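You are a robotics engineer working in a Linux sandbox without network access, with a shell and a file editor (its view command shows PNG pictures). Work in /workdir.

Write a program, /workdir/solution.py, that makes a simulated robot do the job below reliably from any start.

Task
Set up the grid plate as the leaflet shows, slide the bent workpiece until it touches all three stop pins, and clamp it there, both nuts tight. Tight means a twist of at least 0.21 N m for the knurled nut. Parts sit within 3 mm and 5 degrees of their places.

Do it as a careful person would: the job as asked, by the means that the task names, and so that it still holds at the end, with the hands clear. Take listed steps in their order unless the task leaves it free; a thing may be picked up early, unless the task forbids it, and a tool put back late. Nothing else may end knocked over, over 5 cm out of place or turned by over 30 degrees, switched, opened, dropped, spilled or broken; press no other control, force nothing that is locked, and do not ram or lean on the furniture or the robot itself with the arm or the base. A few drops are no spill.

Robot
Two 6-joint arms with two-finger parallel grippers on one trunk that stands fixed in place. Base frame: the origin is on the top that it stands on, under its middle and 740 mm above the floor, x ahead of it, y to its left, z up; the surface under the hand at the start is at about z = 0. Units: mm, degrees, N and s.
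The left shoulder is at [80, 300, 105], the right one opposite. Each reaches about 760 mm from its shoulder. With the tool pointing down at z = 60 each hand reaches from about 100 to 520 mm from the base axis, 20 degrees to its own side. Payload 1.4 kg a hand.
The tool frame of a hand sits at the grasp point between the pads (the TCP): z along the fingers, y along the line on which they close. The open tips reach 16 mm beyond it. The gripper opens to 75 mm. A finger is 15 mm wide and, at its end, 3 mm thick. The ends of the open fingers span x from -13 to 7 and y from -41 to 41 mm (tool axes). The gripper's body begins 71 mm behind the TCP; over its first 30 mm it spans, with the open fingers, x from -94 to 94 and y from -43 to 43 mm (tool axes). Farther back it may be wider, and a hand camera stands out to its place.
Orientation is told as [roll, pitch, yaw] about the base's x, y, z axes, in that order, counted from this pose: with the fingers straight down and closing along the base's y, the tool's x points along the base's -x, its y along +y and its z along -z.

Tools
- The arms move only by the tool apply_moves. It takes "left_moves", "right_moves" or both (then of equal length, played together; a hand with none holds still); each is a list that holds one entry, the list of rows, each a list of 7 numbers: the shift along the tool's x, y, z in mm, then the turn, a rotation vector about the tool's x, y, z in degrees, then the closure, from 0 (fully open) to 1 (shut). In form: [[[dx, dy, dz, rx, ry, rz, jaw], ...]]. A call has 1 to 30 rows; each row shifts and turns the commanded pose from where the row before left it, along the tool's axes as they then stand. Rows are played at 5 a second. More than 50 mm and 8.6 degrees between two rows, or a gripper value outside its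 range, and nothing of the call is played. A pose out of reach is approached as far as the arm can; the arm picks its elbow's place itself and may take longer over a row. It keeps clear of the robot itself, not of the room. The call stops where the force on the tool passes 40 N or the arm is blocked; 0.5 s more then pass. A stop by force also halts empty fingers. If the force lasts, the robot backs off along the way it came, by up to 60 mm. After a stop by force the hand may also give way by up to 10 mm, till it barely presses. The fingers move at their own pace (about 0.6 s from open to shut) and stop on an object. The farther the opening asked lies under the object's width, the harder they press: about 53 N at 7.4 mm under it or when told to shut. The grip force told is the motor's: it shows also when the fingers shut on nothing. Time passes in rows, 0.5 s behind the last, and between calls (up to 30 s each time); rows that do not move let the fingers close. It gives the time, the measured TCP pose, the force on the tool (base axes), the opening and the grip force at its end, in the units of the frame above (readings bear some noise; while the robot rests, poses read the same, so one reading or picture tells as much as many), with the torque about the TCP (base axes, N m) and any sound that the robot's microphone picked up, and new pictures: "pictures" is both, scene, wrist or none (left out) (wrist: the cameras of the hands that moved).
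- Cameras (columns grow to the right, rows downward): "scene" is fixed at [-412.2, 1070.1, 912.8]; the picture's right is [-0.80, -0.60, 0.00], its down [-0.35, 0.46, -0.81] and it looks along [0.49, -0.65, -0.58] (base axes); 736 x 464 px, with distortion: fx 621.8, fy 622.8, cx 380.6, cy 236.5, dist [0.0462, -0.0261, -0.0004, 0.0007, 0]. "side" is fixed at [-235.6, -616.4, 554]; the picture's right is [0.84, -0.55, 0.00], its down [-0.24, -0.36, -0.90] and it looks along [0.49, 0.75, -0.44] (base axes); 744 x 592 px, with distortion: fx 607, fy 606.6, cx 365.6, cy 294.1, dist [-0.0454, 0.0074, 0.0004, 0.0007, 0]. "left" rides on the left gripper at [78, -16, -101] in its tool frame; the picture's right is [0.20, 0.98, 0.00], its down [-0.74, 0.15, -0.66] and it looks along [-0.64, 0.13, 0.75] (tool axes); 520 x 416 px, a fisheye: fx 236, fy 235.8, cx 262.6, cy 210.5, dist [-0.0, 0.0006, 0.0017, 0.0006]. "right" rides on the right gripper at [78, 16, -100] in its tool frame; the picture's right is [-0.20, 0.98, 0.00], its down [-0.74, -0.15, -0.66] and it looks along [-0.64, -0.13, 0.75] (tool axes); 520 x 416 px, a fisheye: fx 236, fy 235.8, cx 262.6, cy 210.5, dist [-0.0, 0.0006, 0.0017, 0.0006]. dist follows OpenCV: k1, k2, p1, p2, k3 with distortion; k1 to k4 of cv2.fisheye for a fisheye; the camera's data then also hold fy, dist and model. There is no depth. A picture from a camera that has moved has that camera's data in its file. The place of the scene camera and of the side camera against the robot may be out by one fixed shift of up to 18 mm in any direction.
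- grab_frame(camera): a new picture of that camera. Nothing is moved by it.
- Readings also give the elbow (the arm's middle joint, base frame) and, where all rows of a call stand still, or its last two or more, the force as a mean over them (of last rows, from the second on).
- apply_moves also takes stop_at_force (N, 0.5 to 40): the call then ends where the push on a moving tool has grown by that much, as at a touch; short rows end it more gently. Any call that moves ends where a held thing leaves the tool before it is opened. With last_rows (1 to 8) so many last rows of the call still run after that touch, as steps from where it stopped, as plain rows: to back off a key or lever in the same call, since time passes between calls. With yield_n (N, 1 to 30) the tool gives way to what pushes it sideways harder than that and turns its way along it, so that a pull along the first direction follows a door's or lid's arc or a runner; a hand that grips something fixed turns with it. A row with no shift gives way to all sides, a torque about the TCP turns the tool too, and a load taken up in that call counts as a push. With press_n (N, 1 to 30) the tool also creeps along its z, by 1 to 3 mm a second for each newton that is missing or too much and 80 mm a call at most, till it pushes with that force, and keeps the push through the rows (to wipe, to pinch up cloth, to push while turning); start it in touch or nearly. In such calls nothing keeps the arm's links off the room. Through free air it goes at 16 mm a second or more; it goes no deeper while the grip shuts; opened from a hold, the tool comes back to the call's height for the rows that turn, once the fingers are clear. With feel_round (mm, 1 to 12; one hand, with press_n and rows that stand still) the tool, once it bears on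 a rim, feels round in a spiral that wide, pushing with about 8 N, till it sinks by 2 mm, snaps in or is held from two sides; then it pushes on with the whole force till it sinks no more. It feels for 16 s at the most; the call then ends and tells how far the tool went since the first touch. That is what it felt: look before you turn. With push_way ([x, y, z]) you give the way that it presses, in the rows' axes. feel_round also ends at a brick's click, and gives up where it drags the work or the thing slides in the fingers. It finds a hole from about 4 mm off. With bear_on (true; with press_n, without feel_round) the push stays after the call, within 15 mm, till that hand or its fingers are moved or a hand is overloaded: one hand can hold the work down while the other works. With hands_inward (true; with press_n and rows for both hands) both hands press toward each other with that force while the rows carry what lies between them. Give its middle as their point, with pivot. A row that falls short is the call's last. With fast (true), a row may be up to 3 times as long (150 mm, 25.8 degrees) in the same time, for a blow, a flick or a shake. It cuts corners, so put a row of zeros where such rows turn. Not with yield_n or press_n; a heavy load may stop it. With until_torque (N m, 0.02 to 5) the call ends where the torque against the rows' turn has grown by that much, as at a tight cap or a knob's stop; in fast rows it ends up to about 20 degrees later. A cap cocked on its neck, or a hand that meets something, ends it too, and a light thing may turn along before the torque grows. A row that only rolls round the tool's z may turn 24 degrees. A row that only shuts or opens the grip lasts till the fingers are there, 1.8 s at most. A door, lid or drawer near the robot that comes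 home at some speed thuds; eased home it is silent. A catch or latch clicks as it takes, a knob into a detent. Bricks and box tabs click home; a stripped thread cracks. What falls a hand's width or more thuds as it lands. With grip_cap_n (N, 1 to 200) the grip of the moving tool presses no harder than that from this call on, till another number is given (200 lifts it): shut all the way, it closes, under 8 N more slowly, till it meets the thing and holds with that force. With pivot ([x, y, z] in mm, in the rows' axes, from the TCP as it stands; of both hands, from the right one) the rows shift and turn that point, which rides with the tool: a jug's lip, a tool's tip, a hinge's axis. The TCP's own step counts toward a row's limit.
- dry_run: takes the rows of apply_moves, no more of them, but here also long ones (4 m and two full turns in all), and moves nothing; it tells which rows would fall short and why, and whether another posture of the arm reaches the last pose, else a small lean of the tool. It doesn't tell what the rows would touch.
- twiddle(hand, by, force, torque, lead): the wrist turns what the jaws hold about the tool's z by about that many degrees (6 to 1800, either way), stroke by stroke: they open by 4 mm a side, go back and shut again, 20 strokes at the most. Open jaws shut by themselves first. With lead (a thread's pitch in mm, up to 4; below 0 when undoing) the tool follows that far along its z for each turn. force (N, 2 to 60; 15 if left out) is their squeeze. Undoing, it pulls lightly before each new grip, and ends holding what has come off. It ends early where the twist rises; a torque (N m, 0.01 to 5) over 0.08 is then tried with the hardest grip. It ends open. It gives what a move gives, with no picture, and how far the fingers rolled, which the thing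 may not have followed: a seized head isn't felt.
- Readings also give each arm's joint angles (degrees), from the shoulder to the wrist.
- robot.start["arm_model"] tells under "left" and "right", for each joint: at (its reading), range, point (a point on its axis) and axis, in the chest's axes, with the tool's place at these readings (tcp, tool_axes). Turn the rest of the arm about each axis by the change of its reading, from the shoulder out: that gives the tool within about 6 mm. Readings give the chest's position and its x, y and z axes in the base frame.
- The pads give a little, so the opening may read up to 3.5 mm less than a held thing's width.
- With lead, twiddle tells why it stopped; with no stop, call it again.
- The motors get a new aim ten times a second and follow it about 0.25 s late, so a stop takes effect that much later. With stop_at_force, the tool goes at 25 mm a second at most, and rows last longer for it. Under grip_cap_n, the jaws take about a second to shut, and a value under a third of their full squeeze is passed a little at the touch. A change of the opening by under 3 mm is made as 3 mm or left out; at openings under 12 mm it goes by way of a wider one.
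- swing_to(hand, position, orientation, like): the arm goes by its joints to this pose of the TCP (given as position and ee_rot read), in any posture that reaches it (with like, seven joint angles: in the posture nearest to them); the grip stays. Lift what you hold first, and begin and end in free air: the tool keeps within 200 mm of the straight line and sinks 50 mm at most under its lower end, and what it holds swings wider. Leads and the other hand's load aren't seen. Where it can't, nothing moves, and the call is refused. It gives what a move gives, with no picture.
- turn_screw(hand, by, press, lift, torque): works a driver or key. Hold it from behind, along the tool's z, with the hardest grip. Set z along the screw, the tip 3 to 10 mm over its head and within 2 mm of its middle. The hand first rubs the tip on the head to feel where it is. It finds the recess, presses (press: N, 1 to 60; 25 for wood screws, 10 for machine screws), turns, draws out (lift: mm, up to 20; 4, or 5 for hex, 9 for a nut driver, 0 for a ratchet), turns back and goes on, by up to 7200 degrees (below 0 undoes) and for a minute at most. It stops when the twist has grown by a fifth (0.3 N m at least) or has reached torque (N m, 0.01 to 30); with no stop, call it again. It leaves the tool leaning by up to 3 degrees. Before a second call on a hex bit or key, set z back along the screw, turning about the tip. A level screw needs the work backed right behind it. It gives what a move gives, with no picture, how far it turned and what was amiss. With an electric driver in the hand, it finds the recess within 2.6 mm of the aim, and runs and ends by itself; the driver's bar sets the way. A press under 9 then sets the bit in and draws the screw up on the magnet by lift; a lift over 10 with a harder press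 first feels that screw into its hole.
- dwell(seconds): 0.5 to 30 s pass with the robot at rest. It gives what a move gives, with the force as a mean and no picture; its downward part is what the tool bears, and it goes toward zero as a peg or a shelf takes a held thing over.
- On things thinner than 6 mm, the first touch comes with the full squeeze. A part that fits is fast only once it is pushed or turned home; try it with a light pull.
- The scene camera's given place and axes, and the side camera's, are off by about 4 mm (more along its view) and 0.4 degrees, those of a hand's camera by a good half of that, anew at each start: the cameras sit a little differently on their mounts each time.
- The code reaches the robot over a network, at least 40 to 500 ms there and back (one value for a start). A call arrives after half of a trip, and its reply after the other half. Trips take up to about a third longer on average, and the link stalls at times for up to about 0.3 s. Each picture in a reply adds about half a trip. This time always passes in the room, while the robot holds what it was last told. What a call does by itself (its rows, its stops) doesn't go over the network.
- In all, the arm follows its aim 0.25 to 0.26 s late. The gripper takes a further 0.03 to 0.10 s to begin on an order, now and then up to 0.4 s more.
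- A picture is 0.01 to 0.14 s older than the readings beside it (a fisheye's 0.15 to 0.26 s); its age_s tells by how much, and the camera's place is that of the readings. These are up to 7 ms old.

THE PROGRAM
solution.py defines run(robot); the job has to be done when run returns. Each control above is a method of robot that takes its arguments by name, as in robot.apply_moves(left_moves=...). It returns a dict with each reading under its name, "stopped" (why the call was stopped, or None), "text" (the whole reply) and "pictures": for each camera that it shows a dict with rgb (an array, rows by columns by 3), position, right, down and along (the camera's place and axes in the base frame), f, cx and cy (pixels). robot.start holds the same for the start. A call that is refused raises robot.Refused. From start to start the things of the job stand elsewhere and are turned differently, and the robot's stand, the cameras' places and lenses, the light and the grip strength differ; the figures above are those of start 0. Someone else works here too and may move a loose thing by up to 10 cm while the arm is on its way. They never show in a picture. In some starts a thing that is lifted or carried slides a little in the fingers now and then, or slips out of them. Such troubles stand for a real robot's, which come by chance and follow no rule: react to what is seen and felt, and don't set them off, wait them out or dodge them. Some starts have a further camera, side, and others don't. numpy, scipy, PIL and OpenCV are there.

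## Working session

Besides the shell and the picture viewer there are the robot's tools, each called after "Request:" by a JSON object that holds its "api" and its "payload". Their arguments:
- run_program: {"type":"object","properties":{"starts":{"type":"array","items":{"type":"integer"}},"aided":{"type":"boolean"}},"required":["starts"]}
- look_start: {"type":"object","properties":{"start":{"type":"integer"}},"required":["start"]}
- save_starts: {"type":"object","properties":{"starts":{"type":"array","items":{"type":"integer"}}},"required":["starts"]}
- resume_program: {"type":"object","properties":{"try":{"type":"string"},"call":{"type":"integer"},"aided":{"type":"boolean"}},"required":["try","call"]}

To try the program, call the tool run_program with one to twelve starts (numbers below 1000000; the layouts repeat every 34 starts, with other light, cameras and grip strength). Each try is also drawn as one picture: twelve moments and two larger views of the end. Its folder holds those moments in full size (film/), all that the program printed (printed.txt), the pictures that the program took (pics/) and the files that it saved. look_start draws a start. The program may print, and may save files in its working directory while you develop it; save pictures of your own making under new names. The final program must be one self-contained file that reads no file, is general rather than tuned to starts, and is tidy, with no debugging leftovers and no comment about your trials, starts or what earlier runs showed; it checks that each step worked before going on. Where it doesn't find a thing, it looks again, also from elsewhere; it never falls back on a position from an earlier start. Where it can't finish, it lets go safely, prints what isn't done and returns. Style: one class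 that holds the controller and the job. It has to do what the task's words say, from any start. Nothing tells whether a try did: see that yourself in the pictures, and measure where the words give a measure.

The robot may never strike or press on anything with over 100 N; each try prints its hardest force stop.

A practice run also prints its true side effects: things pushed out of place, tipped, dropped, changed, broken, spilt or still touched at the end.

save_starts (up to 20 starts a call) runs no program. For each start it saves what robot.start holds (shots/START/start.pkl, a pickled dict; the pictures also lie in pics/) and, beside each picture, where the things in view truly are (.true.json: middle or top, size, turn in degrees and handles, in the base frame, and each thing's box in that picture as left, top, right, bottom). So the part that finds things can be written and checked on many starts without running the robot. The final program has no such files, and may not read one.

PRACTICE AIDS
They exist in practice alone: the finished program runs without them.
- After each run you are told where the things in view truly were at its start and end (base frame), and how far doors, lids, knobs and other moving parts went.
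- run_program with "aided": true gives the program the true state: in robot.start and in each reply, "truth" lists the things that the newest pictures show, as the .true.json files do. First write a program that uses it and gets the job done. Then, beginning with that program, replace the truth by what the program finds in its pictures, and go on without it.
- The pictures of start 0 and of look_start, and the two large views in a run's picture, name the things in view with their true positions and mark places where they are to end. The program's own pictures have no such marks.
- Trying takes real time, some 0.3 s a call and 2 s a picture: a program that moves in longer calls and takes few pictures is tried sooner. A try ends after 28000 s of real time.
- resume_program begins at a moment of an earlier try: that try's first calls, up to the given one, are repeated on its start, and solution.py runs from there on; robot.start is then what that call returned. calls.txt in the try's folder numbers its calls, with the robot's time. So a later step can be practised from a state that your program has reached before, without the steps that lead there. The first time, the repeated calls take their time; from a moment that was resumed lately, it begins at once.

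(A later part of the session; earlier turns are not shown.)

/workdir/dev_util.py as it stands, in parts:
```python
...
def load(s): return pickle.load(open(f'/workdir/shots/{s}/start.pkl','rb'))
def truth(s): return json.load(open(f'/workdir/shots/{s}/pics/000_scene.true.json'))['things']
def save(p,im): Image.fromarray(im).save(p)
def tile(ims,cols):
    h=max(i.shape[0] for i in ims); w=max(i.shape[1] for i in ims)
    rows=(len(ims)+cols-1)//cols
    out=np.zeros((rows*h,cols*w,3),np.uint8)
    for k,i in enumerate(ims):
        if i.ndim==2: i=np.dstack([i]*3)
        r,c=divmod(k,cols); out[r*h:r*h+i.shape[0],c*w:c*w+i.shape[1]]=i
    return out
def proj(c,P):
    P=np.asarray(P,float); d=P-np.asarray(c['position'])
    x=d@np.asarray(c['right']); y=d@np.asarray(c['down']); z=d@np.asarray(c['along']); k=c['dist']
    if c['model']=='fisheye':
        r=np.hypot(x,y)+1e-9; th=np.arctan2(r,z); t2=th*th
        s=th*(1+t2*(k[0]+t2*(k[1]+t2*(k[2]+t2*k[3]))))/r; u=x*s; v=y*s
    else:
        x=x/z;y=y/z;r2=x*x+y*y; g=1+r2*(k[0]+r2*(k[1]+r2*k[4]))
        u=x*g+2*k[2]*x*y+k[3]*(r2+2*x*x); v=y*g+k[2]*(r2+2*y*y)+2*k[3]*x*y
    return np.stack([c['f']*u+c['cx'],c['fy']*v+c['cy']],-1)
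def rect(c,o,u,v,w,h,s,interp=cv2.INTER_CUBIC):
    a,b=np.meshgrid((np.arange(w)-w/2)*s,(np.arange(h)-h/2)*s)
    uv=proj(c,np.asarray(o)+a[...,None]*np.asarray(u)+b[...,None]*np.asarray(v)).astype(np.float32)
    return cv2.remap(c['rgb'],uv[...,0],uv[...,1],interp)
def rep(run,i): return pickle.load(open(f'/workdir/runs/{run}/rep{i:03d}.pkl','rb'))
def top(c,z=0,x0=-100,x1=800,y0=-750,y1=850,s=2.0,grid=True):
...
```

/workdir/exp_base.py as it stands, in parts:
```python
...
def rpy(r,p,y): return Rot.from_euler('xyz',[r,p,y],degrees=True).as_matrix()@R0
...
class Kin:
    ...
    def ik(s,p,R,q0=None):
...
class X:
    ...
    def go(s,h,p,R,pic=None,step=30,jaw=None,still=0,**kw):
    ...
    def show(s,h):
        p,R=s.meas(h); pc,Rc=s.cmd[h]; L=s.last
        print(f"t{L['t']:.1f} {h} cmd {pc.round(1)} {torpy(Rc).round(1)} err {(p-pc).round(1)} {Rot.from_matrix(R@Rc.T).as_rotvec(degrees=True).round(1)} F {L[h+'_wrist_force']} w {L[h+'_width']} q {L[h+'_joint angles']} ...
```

View /workdir/tmp/a.png

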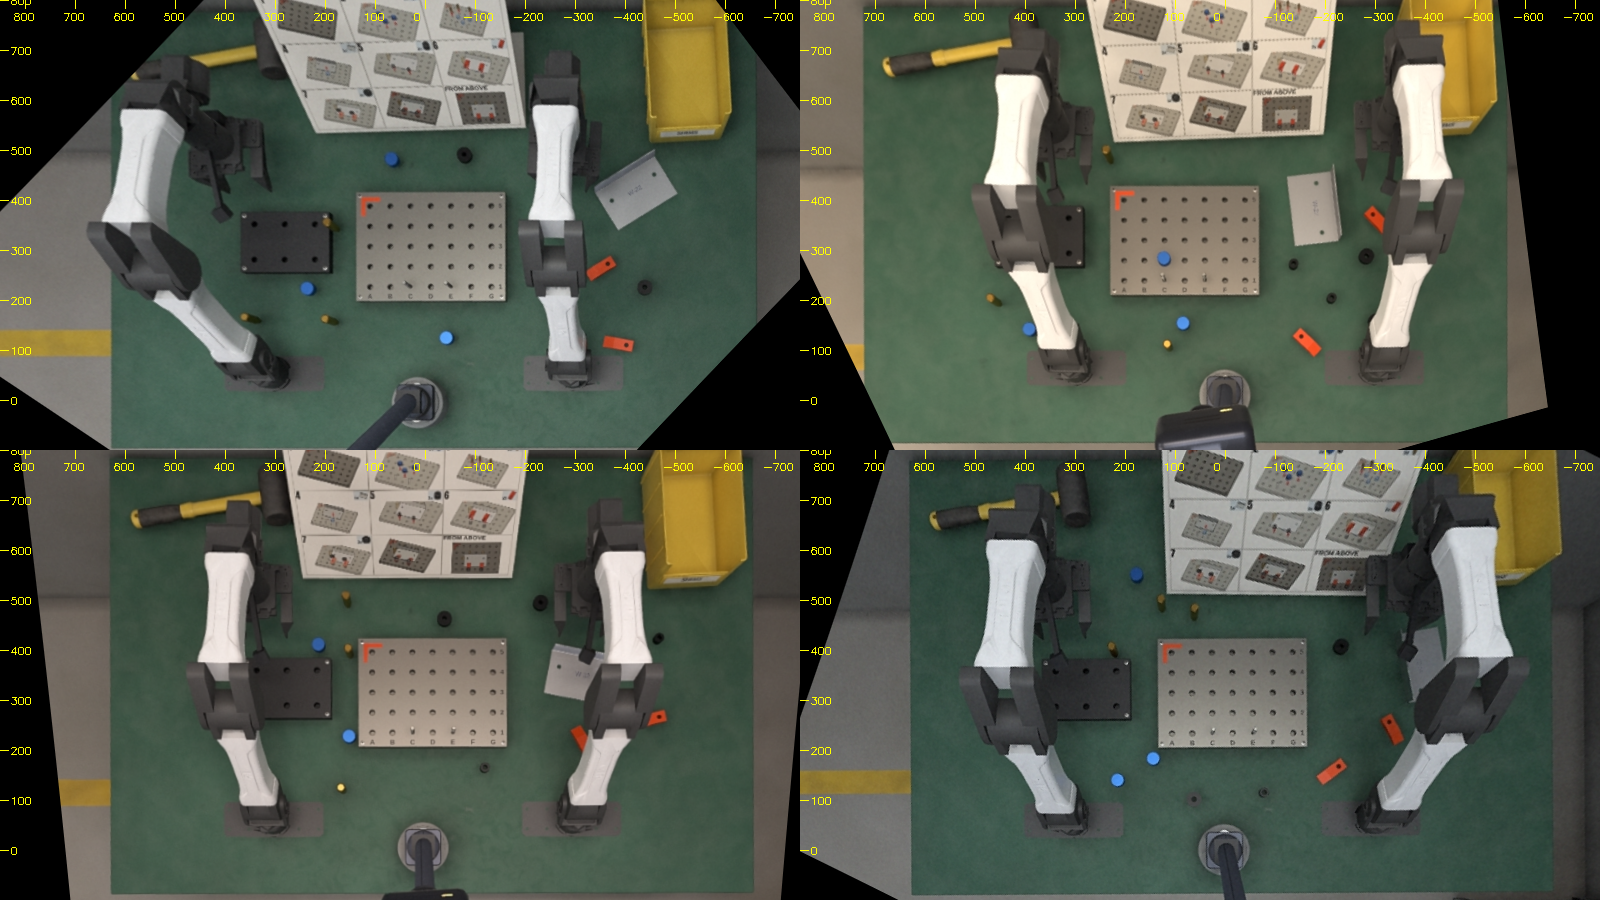

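```bash
cd /workdir; python3 -c "
from dev_util import *
for s in range(34):
    for t in truth(s):
        if t['foot_top_z'][0]!=0 or t['tilt']: print(s,t['name'],t['centre'],t['size'],t['yaw'],t['tilt'],t['foot_top_z'])
ims=[]
for s in range(34):
    im=top(load(s)['pictures']['side'],18,x0=-60,x1=780,y0=-720,y1=800,s=4.0,grid=False); cv2.putText(im,str(s),(5,20),0,0.7,(255,255,0),2); ims.append(im)
save('tmp/a.png',tile(ims,5))
"
```

```text
1 rest pad [333.0, 452.0, 15.0] [26.0, 26.0, 29.0] -34.0 180 [0.0, 29.0]
3 rest pad [331.0, 783.0, 15.0] [26.0, 26.0, 29.0] -77.0 180 [0.0, 29.0]
3 stop pin [279.0, 691.0, 8.0] [16.0, 16.0, 56.0] -174.0 90 [-2.0, 17.0]
7 rest pad [413.0, 243.0, 15.0] [26.0, 26.0, 29.0] 163.0 180 [0.0, 29.0]
9 rest pad [134.0, 297.0, 15.0] [26.0, 26.0, 29.0] -146.0 180 [0.0, 29.0]
10 stop pin [201.0, 308.0, 8.0] [16.0, 16.0, 56.0] -171.0 90 [-3.0, 19.0]
12 rest pad [270.0, 220.0, 23.0] [26.0, 26.0, 29.0] 45.0 0 [8.0, 37.0]
12 stop pin [134.0, 205.0, 8.0] [16.0, 16.0, 56.0] 66.0 90 [-3.0, 19.0]
15 rest pad [377.0, 55.0, 13.0] [26.0, 26.0, 29.0] -2.0 90 [-3.0, 28.0]
16 rest pad [371.0, 624.0, 15.0] [26.0, 26.0, 29.0] -107.0 180 [0.0, 29.0]
18 rest pad [404.0, 110.0, 15.0] [26.0, 26.0, 29.0] -135.0 180 [0.0, 29.0]
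19 rest pad [270.0, 120.0, 23.0] [26.0, 26.0, 29.0] 124.0 0 [8.0, 37.0]
20 stop pin [293.0, 300.0, 8.0] [16.0, 16.0, 56.0] -131.0 90 [-2.0, 17.0]
23 stop pin [172.0, 301.0, 8.0] [16.0, 16.0, 56.0] 76.0 90 [-3.0, 19.0]
25 stop pin [306.0, -45.0, 16.0] [16.0, 16.0, 56.0] 8.0 64 [-4.0, 37.0]
28 rest pad [479.0, 266.0, 15.0] [26.0, 26.0, 29.0] 38.0 180 [0.0, 29.0]
29 rest pad [464.0, 23.0, 13.0] [26.0, 26.0, 29.0] -90.0 90 [-3.0, 28.0]
29 stop pin [80.0, 153.0, 8.0] [16.0, 16.0, 56.0] 6.0 90 [-3.0, 19.0]
31 rest pad [143.0, 235.0, 15.0] [26.0, 26.0, 29.0] 92.0 180 [0.0, 29.0]
```

View /workdir/tmp/a.png

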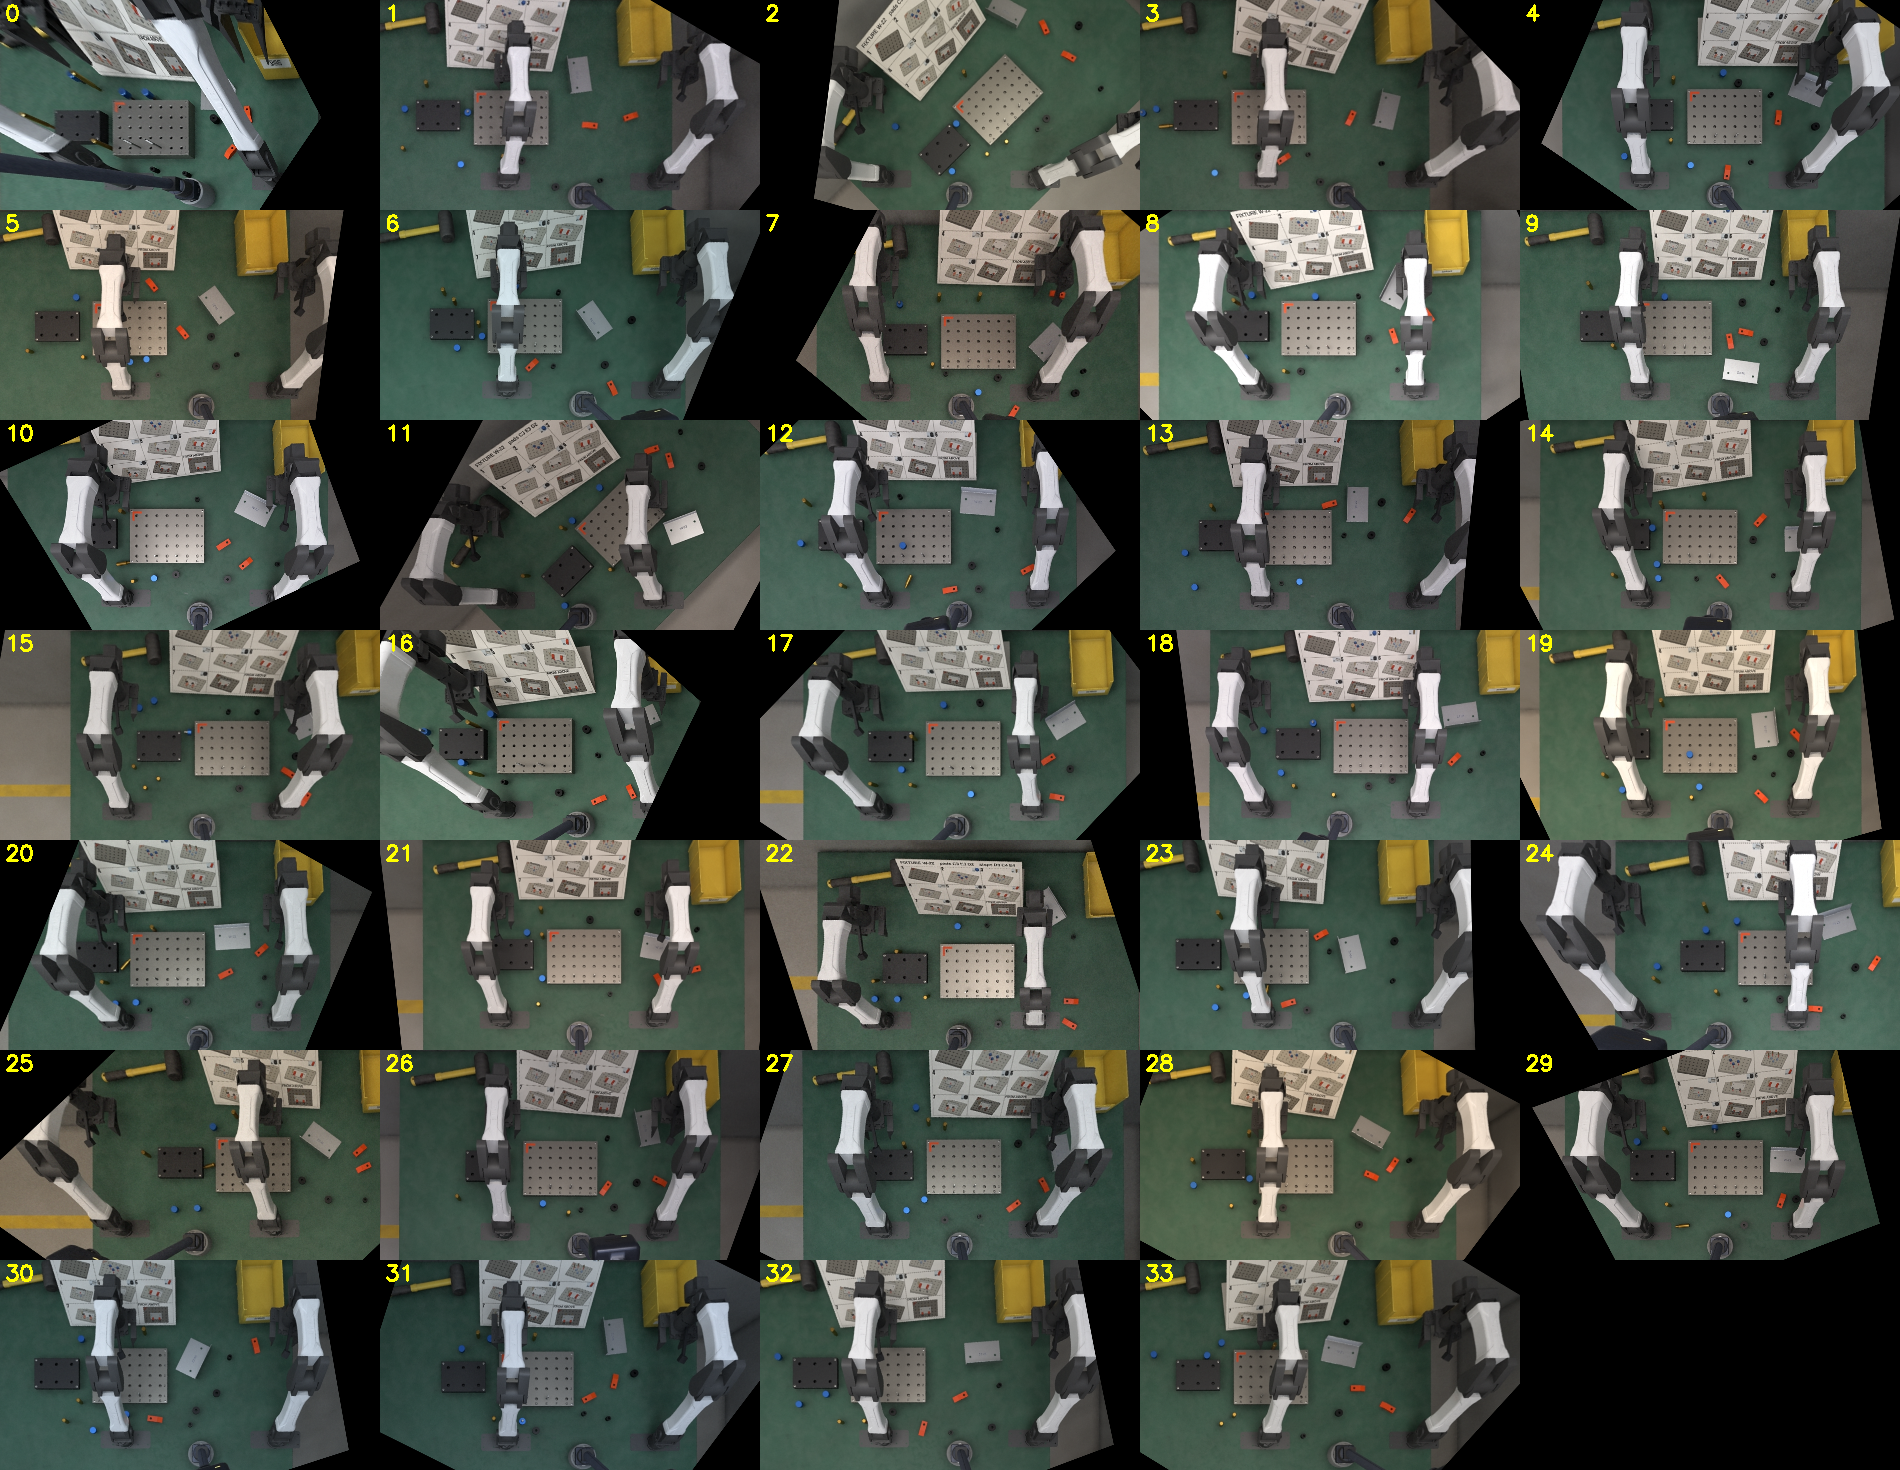

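```bash
cd /workdir; cat exp_base.py > solution.py; cat >> solution.py <<'E'
def pathok(x,h,p,R):
    p0,Ra=x.cmd[h]; rv=Rot.from_matrix(Ra.T@R).as_rotvec(); q=np.array(x.last[h+'_joint angles'])
    box=np.array([[a,b,c] for a in(-94,94) for b in (-43,43) for c in (-71,-115)]+[[0,41,16],[0,-41,16]])
    for t in np.linspace(0.1,1,10):
        Rt=Ra@Rot.from_rotvec(rv*t).as_matrix(); pt=p0+(p-p0)*t
        q,e=x.kin[h].ik(pt,Rt,q)
        B=box@Rt.T+pt
        if e>0.3 or q[4]>86 or abs(q[6])>114 or B[:,2].min()<72 or B[:,0].max()>500 or B[:,0].min()<90: return False
    return True
def run(robot):
    x=X(robot); rng=np.random.default_rng(1)
    for h,sg in (('left',1),('right',-1)):
        n=0; home=x.cmd[h]
        x.go(h,[330,sg*280,120],rpy(0,-5,0))
        while n<26:
            p=np.array([310,80,0])+rng.uniform([-110,-150,85],[110,150,190])
            az=np.degrees(np.arctan2(p[1]-sg*300,p[0]-60))
            t=rng.uniform(0,35)*rng.integers(0,2); d=rng.uniform(0,2*np.pi)
            R=Rot.from_rotvec([t*np.cos(d),t*np.sin(d),0],degrees=True).as_matrix()@rpy(0,0,az+rng.uniform(-100,100))
            cam=p+R@[78,0,-101]; v=R@[-0.35,0,0.93]; hit=cam+v*(18-cam[2])/v[2]
            if abs(hit[0]-310)>70 or abs(hit[1]-80)>110 or not pathok(x,h,p,R): continue
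            x.go(h,p,R,pic='wrist',still=1); n+=1
        x.go(h,x.cmd[h][0]*[1,1,0]+[0,0,125],rpy(0,-8,-30*sg))
        x.go(h,[330,sg*300,125],rpy(0,-5,0))
    x.go('right',[300,-90,110],rpy(0,0,0))
    x.go('left',[300,130,220],Rot.from_euler('z',-90,degrees=True).as_matrix()@rpy(0,-48,0),pic='wrist',still=2)
    for yaw,jaw in ((0,0),(45,0),(90,0),(90,0.7),(135,0.7),(0,0.7),(-45,0.7),(-70,0.7)):
        x.go('right',[300,-90,110],rpy(0,0,yaw),jaw=jaw,still=3)
        r=robot.grab_frame(camera='left'); pickle.dump((r,x.last),open(f'grip{yaw}_{jaw}.pkl','wb'))
    print(r.keys())
E
```

```text
(no output)
```

Request:
{"api": "run_program", "payload": {"starts": [19]}}

```text
start 19: the program ran to its end; ended at 199 s after 76 calls; force stops 0; side effects: none; picture: runs/006_start19/film.png
truly, at the start (base frame, mm): rest pad middle [270.0, 120.0, 23.0], turned 124.0 degrees; rest pad middle [133.0, 387.0, 15.0], turned 147.0 degrees; rest pad middle [144.0, 83.0, 15.0], turned -62.0 degrees; stop pin middle [475.0, 229.0, 28.0], turned 92.0 degrees; stop pin middle [98.0, 112.0, 28.0], turned -145.0 degrees; stop pin middle [188.0, 454.0, 28.0], turned -88.0 degrees; bent steel workpiece middle [380.0, -177.0, 17.0], turned -173.0 degrees; spacer sleeve middle [198.0, -213.0, 9.0], turned -110.0 degrees; clamp strap middle [110.0, -165.0, 5.0], turned 137.0 degrees; spacer sleeve middle [266.0, -137.0, 9.0], turned -84.0 degrees; clamp strap middle [353.0, -308.0, 5.0], turned 134.0 degrees; knurled nut middle [151.0, -300.0, 9.0], turned 123.0 degrees; knurled nut middle [281.0, -282.0, 9.0], turned -172.0 degrees; parts bin middle [640.0, -420.0, 63.0], turned -87.0 degrees; rubber mallet middle [680.0, 520.0, 29.0], turned -82.0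 degrees; leaflet middle [617.0, 16.0, 133.0], turned -88.0 degrees
truly, at the end (base frame, mm): rest pad middle [270.0, 120.0, 23.0], turned 124.0 degrees; rest pad middle [133.0, 387.0, 15.0], turned 147.0 degrees; rest pad middle [144.0, 83.0, 15.0], turned -62.0 degrees; stop pin middle [475.0, 229.0, 28.0], turned 92.0 degrees; stop pin middle [98.0, 112.0, 28.0], turned -145.0 degrees; stop pin middle [188.0, 454.0, 28.0], turned -88.0 degrees; bent steel workpiece middle [380.0, -177.0, 17.0], turned -173.0 degrees; spacer sleeve middle [198.0, -213.0, 9.0], turned -110.0 degrees; clamp strap middle [110.0, -165.0, 5.0], turned 137.0 degrees; spacer sleeve middle [266.0, -137.0, 9.0], turned -84.0 degrees; clamp strap middle [353.0, -308.0, 5.0], turned 134.0 degrees; knurled nut middle [151.0, -300.0, 9.0], turned 123.0 degrees; knurled nut middle [281.0, -282.0, 9.0], turned -172.0 degrees; leaflet middle [617.0, 16.0, 133.0], turned -88.0 degrees
[-0.7  0.9  0.8] F [-0.3, 1.1, 0.2] w 75.0 q [43.9, 7.8, 0.0, 89.4, 65.5, 90.4, 84.0] stop None
t162.9 right cmd [348.7   2.4 124.3] [-13.1  -2.4  90.6] err [-0.7 -0.3  0.1] [ 0.1  0.8 -0.9] F [0.4, 1.0, 1.0] w 75.0 q [53.3, 32.3, 0.0, 63.8, 74.5, 98.4, -36.8] stop None
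t164.7 right cmd [243.1  19.5 101.6] [-15.6 -22.6  74.3] err [ 1.3  2.  -2.7] [-1.   0.8 -0.1] F [3.0, 8.3, 2.9] w 75.0 q [66.4, 9.9, 0.0, 101.2, 45.6, 102.2, -7.2] stop None
t166.9 right cmd [243.1  19.5 125. ] [ 0. -8. 30.] err [-0.7  1.1  1.9] [ 0.1 -0.3  0.8] F [0.6, 0.2, -0.2] w 75.0 q [58.9, 23.6, 0.0, 74.7, 74.5, 94.0, 27.9] stop None
t169.9 right cmd [ 330. -300.  125.] [ 0. -5.  0.] err [ 0.2  0.1 -1.5] [-0.3 -0.1 -0. ] F [-6.0, 1.7, -2.8] w 75.0 q [0.2, 4.4, 0.0, 99.7, 70.8, 90.3, 0.2] stop None
t172.2 right cmd [300. -90. 110.] [0. 0. 0.] err [ 1.4 -2.4  1. ] [ 0.1 -0.6  0.1] F [-5.0, -4.1, -2.8] w 75.0 q [36.2, 17.3, 0.0, 87.6, 74.6, 90.3, 36.1] stop None
t176.1 left cmd [300. 130. 220.] [ -0. -48. -90.] err [-0.9  0.4 -3.8] [ 0.8 -0.1  1.2] F [-3.3, 0.4, -2.2] w 75.0 q [18.1, -8.5, 0.0, 97.3, 71.6, 46.2, -62.8] stop None
t177.6 right cmd [300. -90. 110.] [0. 0. 0.] err [ 1.5 -1.9  1.1] [ 0.1 -0.6  0.2] F [-3.4, -3.1, -1.0] w 75.0 q [36.2, 17.4, 0.0, 87.5, 74.5, 90.2, 36.1] stop None
t180.5 right cmd [300. -90. 110.] [ 0.  0. 45.] err [ 1.1 -1.   1.5] [ 0.   0.  -0.9] F [-1.3, -1.7, 0.0] w 75.0 q [41.3, 20.1, 0.0, 84.0, 75.9, 90.0, -2.8] stop None
t183.4 right cmd [300. -90. 110.] [ 0.  0. 90.] err [ 1.2  0.4 -2.7] [-0.6  0.6 -0.8] F [3.5, 2.4, 1.6] w 75.0 q [46.4, 18.1, 0.0, 87.6, 75.1, 90.0, -42.8] stop None
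t185.3 right cmd [300. -90. 110.] [ 0.  0. 90.] err [ 0.4  0.7 -2.5] [-0.5  0.7 -0.7] F [2.0, 2.4, 0.4] w 22.7 q [46.5, 18.1, 0.0, 87.6, 75.1, 89.9, -42.8] stop None
t188.2 right cmd [300. -90. 110.] [  0.   0. 135.] err [ 0.9  1.6 -2.5] [-0.6  0.7 -0.7] F [3.2, 2.8, 0.6] w 22.7 q [49.1, 11.7, 0.0, 95.6, 73.6, 89.8, -85.2] stop None
t193.7 right cmd [300. -90. 110.] [0. 0. 0.] err [-1.   2.6 -1.9] [-0.4  0.7  0.7] F [2.4, 3.4, 1.0] w 22.7 q [36.9, 18.9, 0.0, 86.4, 75.5, 89.9, 36.2] stop None
t196.6 right cmd [300. -90. 110.] [  0.   0. -45.] err [-0.2  1.8 -1.2] [-0.4  0.8  0.9] F [1.4, 1.5, 0.7] w 22.7 q [33.7, 12.7, 0.0, 94.2, 73.9, 89.9, 77.8] stop None
t198.9 right cmd [300. -90. 110.] [  0.   0. -70.] err [ 0.3  2.1 -2.4] [-0.4  0.8  0.6] F [3.0, 2.1, 1.3] w 22.7 q [33.7, 8.7, 0.0, 99.2, 73.0, 89.9, 103.1] stop None
dict_keys(['stopped', 'text', 'taken', 'pictures'])
```

```bash
cd /workdir; cat > t_grip.py <<'E'
from dev_util import *
from exp_base import rpy
ims=[]
for n in ('0_0','90_0','90_0.7','0_0.7'):
    r,L=pickle.load(open(f'runs/006_start19/grip{n}.pkl','rb')); c=r['pictures']['left']
    p=np.array(L['right_position']); R=rpy(*L['right_ee_rot'])
    u=R[:,0] if n[0]=='0' else R[:,1]
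    im=rect(c,p+R[:,2]*-80,u,R[:,2],640,560,0.5).copy()
    im=(255*(im/255.)**0.55).astype(np.uint8)
    for a in range(-140,141,20): cv2.line(im,(320+a*2,548),(320+a*2,560),(255,255,0)); cv2.putText(im,str(a),(320+a*2-10,545),0,0.35,(255,255,0))
    for a in range(-200,41,20): v=280+(a+80)*2; cv2.line(im,(0,v),(10,v),(255,255,0)); cv2.putText(im,str(a),(12,v+4),0,0.35,(255,255,0))
    cv2.drawMarker(im,(320,440),(255,0,0),0,10); print(R.T@(c['position']-p))
    ims.append(im)
save('tmp/a.png',tile(ims,2))
E
python3 t_grip.py
```

```text
[  18.46478195  348.6736316  -115.8913735 ]
[-344.20136958   26.62230636 -123.63919273]
[-344.17268695   25.32296716 -122.90792851]
[  15.46587527  342.75324992 -122.01580376]
```

View /workdir/tmp/a.png

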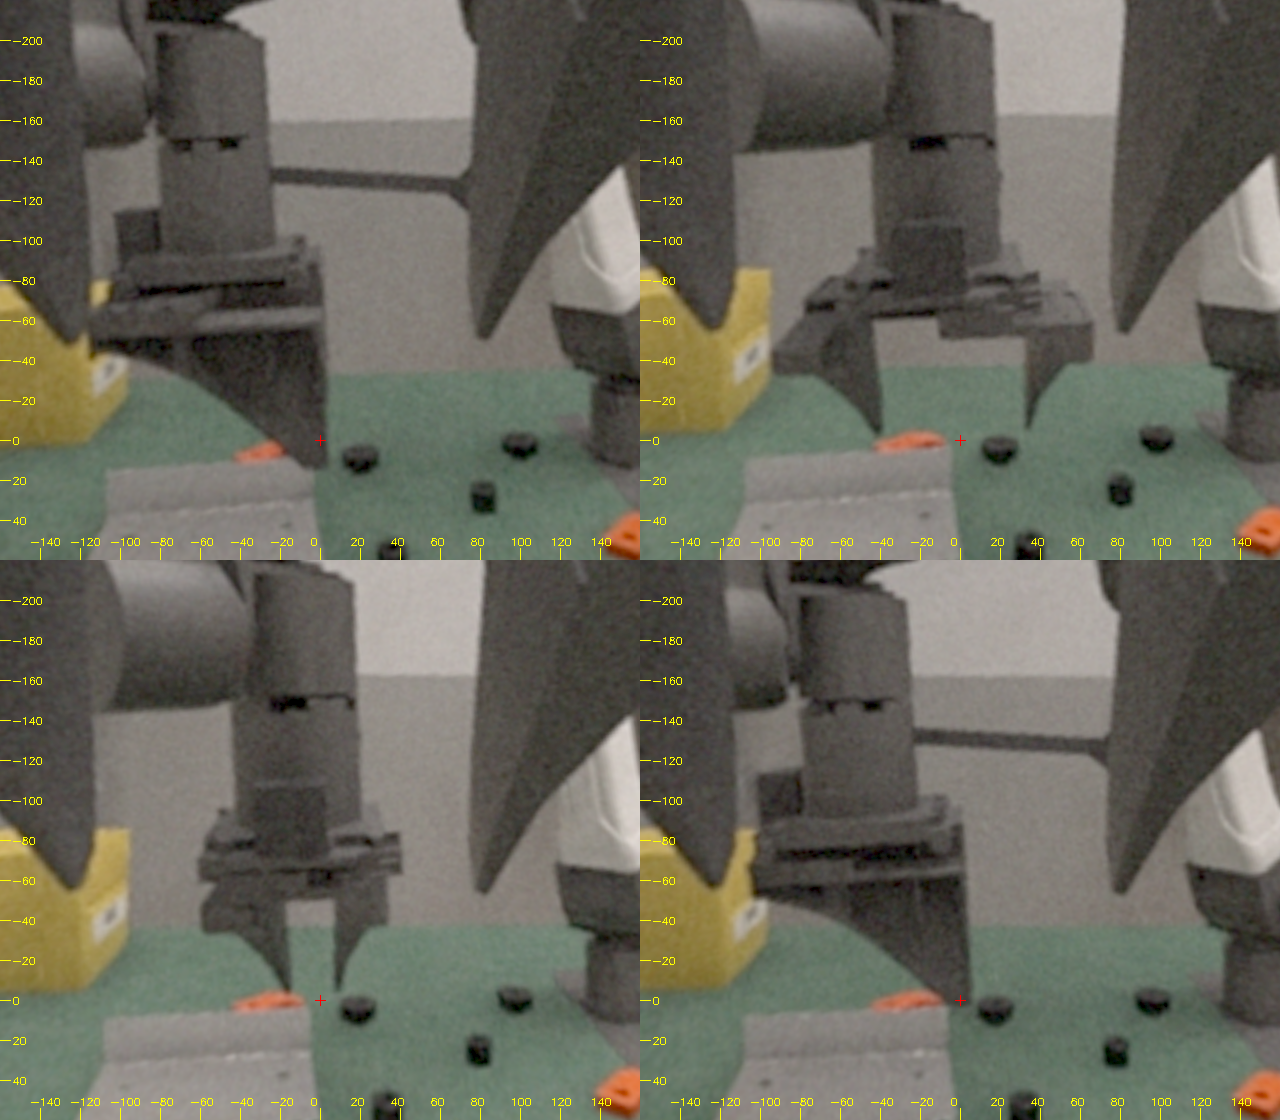

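```bash
cd /workdir
cat > t_track.py <<'E'
from dev_util import *
from exp_base import *
from scipy.optimize import least_squares
from scipy.ndimage import map_coordinates
HOLES=np.array([[x,y,0] for x in range(-120,121,40) for y in range(-80,81,40) if not (y==-80 and abs(x)==40)],float)
def T(R,p):
    M=np.eye(4); M[:3,:3]=R; M[:3,3]=p; return M
def camT(c): 
    U,_,V=np.linalg.svd(np.array([c['right'],c['down'],c['along']]).T); return T(U@V,c['position'])
def withT(c,M):
    c=dict(c); c['position']=M[:3,3]; c['right'],c['down'],c['along']=M[:3,:3].T; return c
def kern(s):
    n=int(10/s); a=np.arange(-n,n+1)*s; r=np.hypot(*np.meshgrid(a,a))
    o=((r>6.8)&(r<9.5))*1.; i=((r>3)&(r<5.6))*1.
    return (o/o.sum()-i/i.sum()).astype(np.float32)
def solve(c,M,P,uv,prior=None):
    def mk(x): return M@T(Rot.from_rotvec(x[:3]/200).as_matrix(),x[3:])
    r=least_squares(lambda x:np.r_[(proj(withT(c,mk(x)),P)-uv).ravel(),x*0.002],np.zeros(6),loss='soft_l1',f_scale=0.4)
    return mk(r.x),np.linalg.norm(r.fun[:-6].reshape(-1,2),axis=1)
def track(c,M,search):
    g=np.log(c['rgb'].astype(np.float32).mean(2)+8); cg=dict(c); cg['rgb']=g
    for sr in search:
        s=1.0; im=rect(withT(cg,M),[0,0,0],[1,0,0],[0,1,0],360,280,s,cv2.INTER_LINEAR)
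        sc=cv2.filter2D(im,-1,kern(s)); P=[];Q=[]
        for h in HOLES:
            u=proj(withT(c,M),h)
            if not(6<u[0]<514 and 6<u[1]<410) or np.hypot(u[0]-262,u[1]-210)>250: continue
            x,y=int(h[0]+180),int(h[1]+140); w=sc[y-sr:y+sr+1,x-sr:x+sr+1]; j,i=np.unravel_index(w.argmax(),w.shape)
            if w[j,i]<0.25 or min(i,j)==0 or max(i,j)==2*sr: continue
            dx=0.5*(w[j,i-1]-w[j,i+1])/(w[j,i-1]-2*w[j,i]+w[j,i+1]); dy=0.5*(w[j-1,i]-w[j+1,i])/(w[j-1,i]-2*w[j,i]+w[j+1,i])
            P.append(h);Q.append(h+[i-sr+dx,j-sr+dy,0])
        if len(P)<6: return None,0,9
        P=np.array(P); uv=proj(withT(c,M),np.array(Q)); M2,e=solve(c,M,P,uv); k=e<max(1.0,2.5*np.median(e)); M,e=solve(c,M2,P[k],uv[k])
    return M,k.sum(),np.sqrt((e**2).mean())
if __name__=='__main__':
    TP=T(Rot.from_euler('z',-90,degrees=True).as_matrix(),[310,80,18]); out=[]
    for i in range(52):
        h='left' if i<26 else 'right'; L=rep('006_start19',i); c=L['pictures'][h]; C=camT(c)
        M,n,e=track(c,np.linalg.inv(TP)@C,(18,6,3))
        if M is None: print(i,'fail'); continue
        W=TP@M; Tt=T(rpy(*L[h+'_ee_rot']),L[h+'_position']); Wt=W@np.linalg.inv(C)@Tt
        print(i,n,round(e,2),'dcam',(W[:3,3]-C[:3,3]).round(1),'dtcp',(Wt[:3,3]-Tt[:3,3]).round(1),'drot',Rot.from_matrix(W[:3,:3]@C[:3,:3].T).as_rotvec(degrees=True).round(1))
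        out.append((h,i,n,e,M,C,Tt,np.array(L[h+'_joint angles']),L[h+'_wrist_force'],L[h+'_wrist_torque']))
    pickle.dump(out,open('tmp/cal19.pkl','wb'))
E
python3 t_track.py
```

```text
0 29 0.36 dcam [ 8.   8.7 -6.4] dtcp [ 7.4  9.6 -7. ] drot [ 2.7 -0.1 -2.7]
1 24 0.37 dcam [-0.9  6.  -5.7] dtcp [-0.7  6.7 -5.2] drot [ 2.4  1.6 -3.3]
2 29 0.3 dcam [ 4.2  6.3 -3.9] dtcp [ 3.4  7.3 -4.3] drot [ 2.6  0.6 -2.6]
3 27 0.3 dcam [10.3  3.7 -1. ] dtcp [ 7.3  6.  -3.8] drot [ 2.6  0.2 -2.5]
4 21 0.38 dcam [12.4  1.  -2.6] dtcp [10.   4.8 -5.7] drot [ 2.4 -0.6 -2.6]
5 26 0.43 dcam [ 8.6 -3.3 -0.7] dtcp [ 5.4  1.1 -4.2] drot [ 2.6 -0.4 -2.9]
6 28 0.45 dcam [ 7.1 -6.1  0.5] dtcp [ 3.3 -0.8 -2.9] drot [ 2.7  0.2 -2.7]
7 26 0.39 dcam [11.8  3.  -2.6] dtcp [ 9.4  5.8 -5.4] drot [ 2.7 -0.5 -2.7]
8 25 0.22 dcam [ 7.2 -6.3 -2.4] dtcp [ 5.9  1.2 -6.6] drot [ 3.1 -0.9 -2.6]
9 24 0.31 dcam [ 4.7  5.3 -1.7] dtcp [ 2.8  5.1 -3.1] drot [ 2.2  0.7 -3.1]
10 27 0.32 dcam [ 9.8 -0.5 -1.4] dtcp [ 7.6  3.4 -4.7] drot [ 2.7 -0.7 -2.6]
11 31 0.34 dcam [ 6.6  9.3 -5.9] dtcp [ 6.4 10.2 -6.2] drot [ 2.7 -0.2 -2.7]
12 27 0.4 dcam [11.3  2.  -2.2] dtcp [ 7.1  4.3 -5.5] drot [ 2.3  0.1 -2.9]
13 32 0.29 dcam [ 2.6  8.9 -8.7] dtcp [ 3.  10.1 -8.3] drot [ 3.1 -0.2 -2.3]
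14 24 0.38 dcam [ 9.1 -1.6  0. ] dtcp [ 6.4  3.2 -3.8] drot [ 2.9 -0.4 -2.6]
15 30 0.33 dcam [-3.1  5.6 -8.8] dtcp [-1.8  7.5 -7.4] drot [ 2.4  0.6 -3. ]
16 29 0.2 dcam [ 2.3  8.1 -8. ] dtcp [ 2.2  9.5 -7.8] drot [ 2.5  0.6 -2.6]
17 25 0.41 dcam [12.5 -2.3 -2.2] dtcp [ 9.9  3.2 -6. ] drot [ 2.9 -0.5 -2.7]
18 27 0.33 dcam [11.  -2.6  1.3] dtcp [ 7.2  1.8 -2.7] drot [ 3.5  0.4 -2.8]
19 22 0.38 dcam [ -2.5   9.3 -12.1] dtcp [-0.   9.8 -8.7] drot [ 3.6  0.6 -2.7]
20 23 0.42 dcam [ 7.4  6.  -2.8] dtcp [ 5.6  6.9 -4.3] drot [ 2.8  0.4 -3. ]
21 25 0.41 dcam [12.3  3.3 -1. ] dtcp [ 8.7  6.1 -4.1] drot [ 2.6  0.3 -2.6]
22 27 0.42 dcam [11.1  0.5 -1.2] dtcp [ 7.5  3.  -4.1] drot [ 2.5  0.2 -2.9]
23 28 0.45 dcam [ 6.4  9.9 -8.1] dtcp [ 7.4 10.3 -7.3] drot [ 2.5 -0.8 -2.8]
24 19 0.42 dcam [10.3  0.8 -4.5] dtcp [  7.6   3.  -10. ] drot [ 2.5 -1.6 -1.9]
25 28 0.32 dcam [ 1.9  5.1 -7.6] dtcp [ 0.6  5.4 -8.8] drot [ 2.6  0.3 -2.5]
26 24 0.3 dcam [ 9.2 33.2 -2.2] dtcp [  9.1  25.8 -11.2] drot [-5.2 -0.2  0.2]
27 22 0.44 dcam [ 7.1 35.5 -5.1] dtcp [  4.6  28.  -10.9] drot [-5.   0.8  1.2]
28 22 0.41 dcam [ 7.8 31.6 -5.9] dtcp [  7.5  25.8 -15.9] drot [-5.2  0.1  0.1]
29 22 0.28 dcam [ 9.5 34.1 -2.2] dtcp [  7.   27.2 -11.3] drot [-5.4  0.9  0.8]
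30 20 0.33 dcam [ 9.5 34.8 -7.2] dtcp [ 10.3  26.2 -16.8] drot [-5.8 -0.7  0.2]
31 23 0.38 dcam [ 9.7 32.9 -1.8] dtcp [ 9.9 25.9 -8.4] drot [-5.1 -0.9  0.8]
32 24 0.32 dcam [ 6.  35.1 -1.2] dtcp [ 2.7 29.4 -9.3] drot [-4.5  1.4  0.9]
33 19 0.26 dcam [11.5 34.7 -0.8] dtcp [ 9.9 25.9 -9.5] drot [-5.8  0.3  0.7]
34 9 0.58 dcam [10.7 26.6 -6.4] dtcp [ 10.8  21.7 -12.6] drot [-3.4 -0.8  0.5]
35 16 0.43 dcam [ 7.7 30.5 -6.2] dtcp [  7.6  26.  -16.4] drot [-4.9 -0.5  0.3]
36 22 0.35 dcam [ 8.7 28.1 -8.4] dtcp [ 8.1 22.7 -8.1] drot [-4.9  0.6  1.3]
37 20 0.22 dcam [ 8.6 36.3 -1.7] dtcp [ 7.1 26.2 -7.3] drot [-5.2  0.3  0.9]
38 23 0.37 dcam [ 9.3 29.9 -8.2] dtcp [ 7.2 23.7 -7.7] drot [-4.5  1.6  1.4]
39 21 0.42 dcam [ 12.6  27.9 -10.9] dtcp [11.5 21.1 -9.2] drot [-4.6  1.   1. ]
40 24 0.33 dcam [ 8.4 35.8 -1. ] dtcp [  5.4  29.  -10.5] drot [-5.3  1.3  0.7]
41 19 0.38 dcam [ 7.8 32.6 -2.5] dtcp [  5.4  26.8 -12.1] drot [-5.1  0.9  0.7]
42 23 0.26 dcam [ 9.2 36.  -1.5] dtcp [ 9.1 26.1 -7.4] drot [-5.1 -0.5  0.9]
43 21 0.36 dcam [ 8.1 34.8 -0.7] dtcp [ 4.8 28.3 -9.9] drot [-5.1  1.2  1. ]
44 25 0.33 dcam [ 10.1  27.4 -11.9] dtcp [  9.1  21.8 -12.2] drot [-4.9  0.8  0.5]
45 18 0.34 dcam [10.5 36.   1.3] dtcp [ 9.  26.9 -5.3] drot [-5.   0.2  0.9]
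46 21 0.32 dcam [ 8.6 35.  -2.7] dtcp [ 4.8 28.5 -8.6] drot [-4.6  1.7  1.1]
47 20 0.24 dcam [ 9.6 33.  -0.8] dtcp [ 8.1 26.2 -9.8] drot [-5.2  0.9  0.2]
48 19 0.53 dcam [ 9.4 29.2 -8.6] dtcp [  7.7  23.3 -10.6] drot [-4.7  1.   1.2]
49 22 0.18 dcam [  7.6  32.4 -14.6] dtcp [  4.5  25.4 -13.5] drot [-4.8  2.3  1. ]
50 21 0.33 dcam [ 9.6 35.6  0.3] dtcp [ 7.1 27.2 -7.4] drot [-5.3  0.9  0.7]
51 23 0.52 dcam [13.1 29.2 -4.4] dtcp [ 12.7  24.1 -12.2] drot [-5.2 -0.1  0.3]
```

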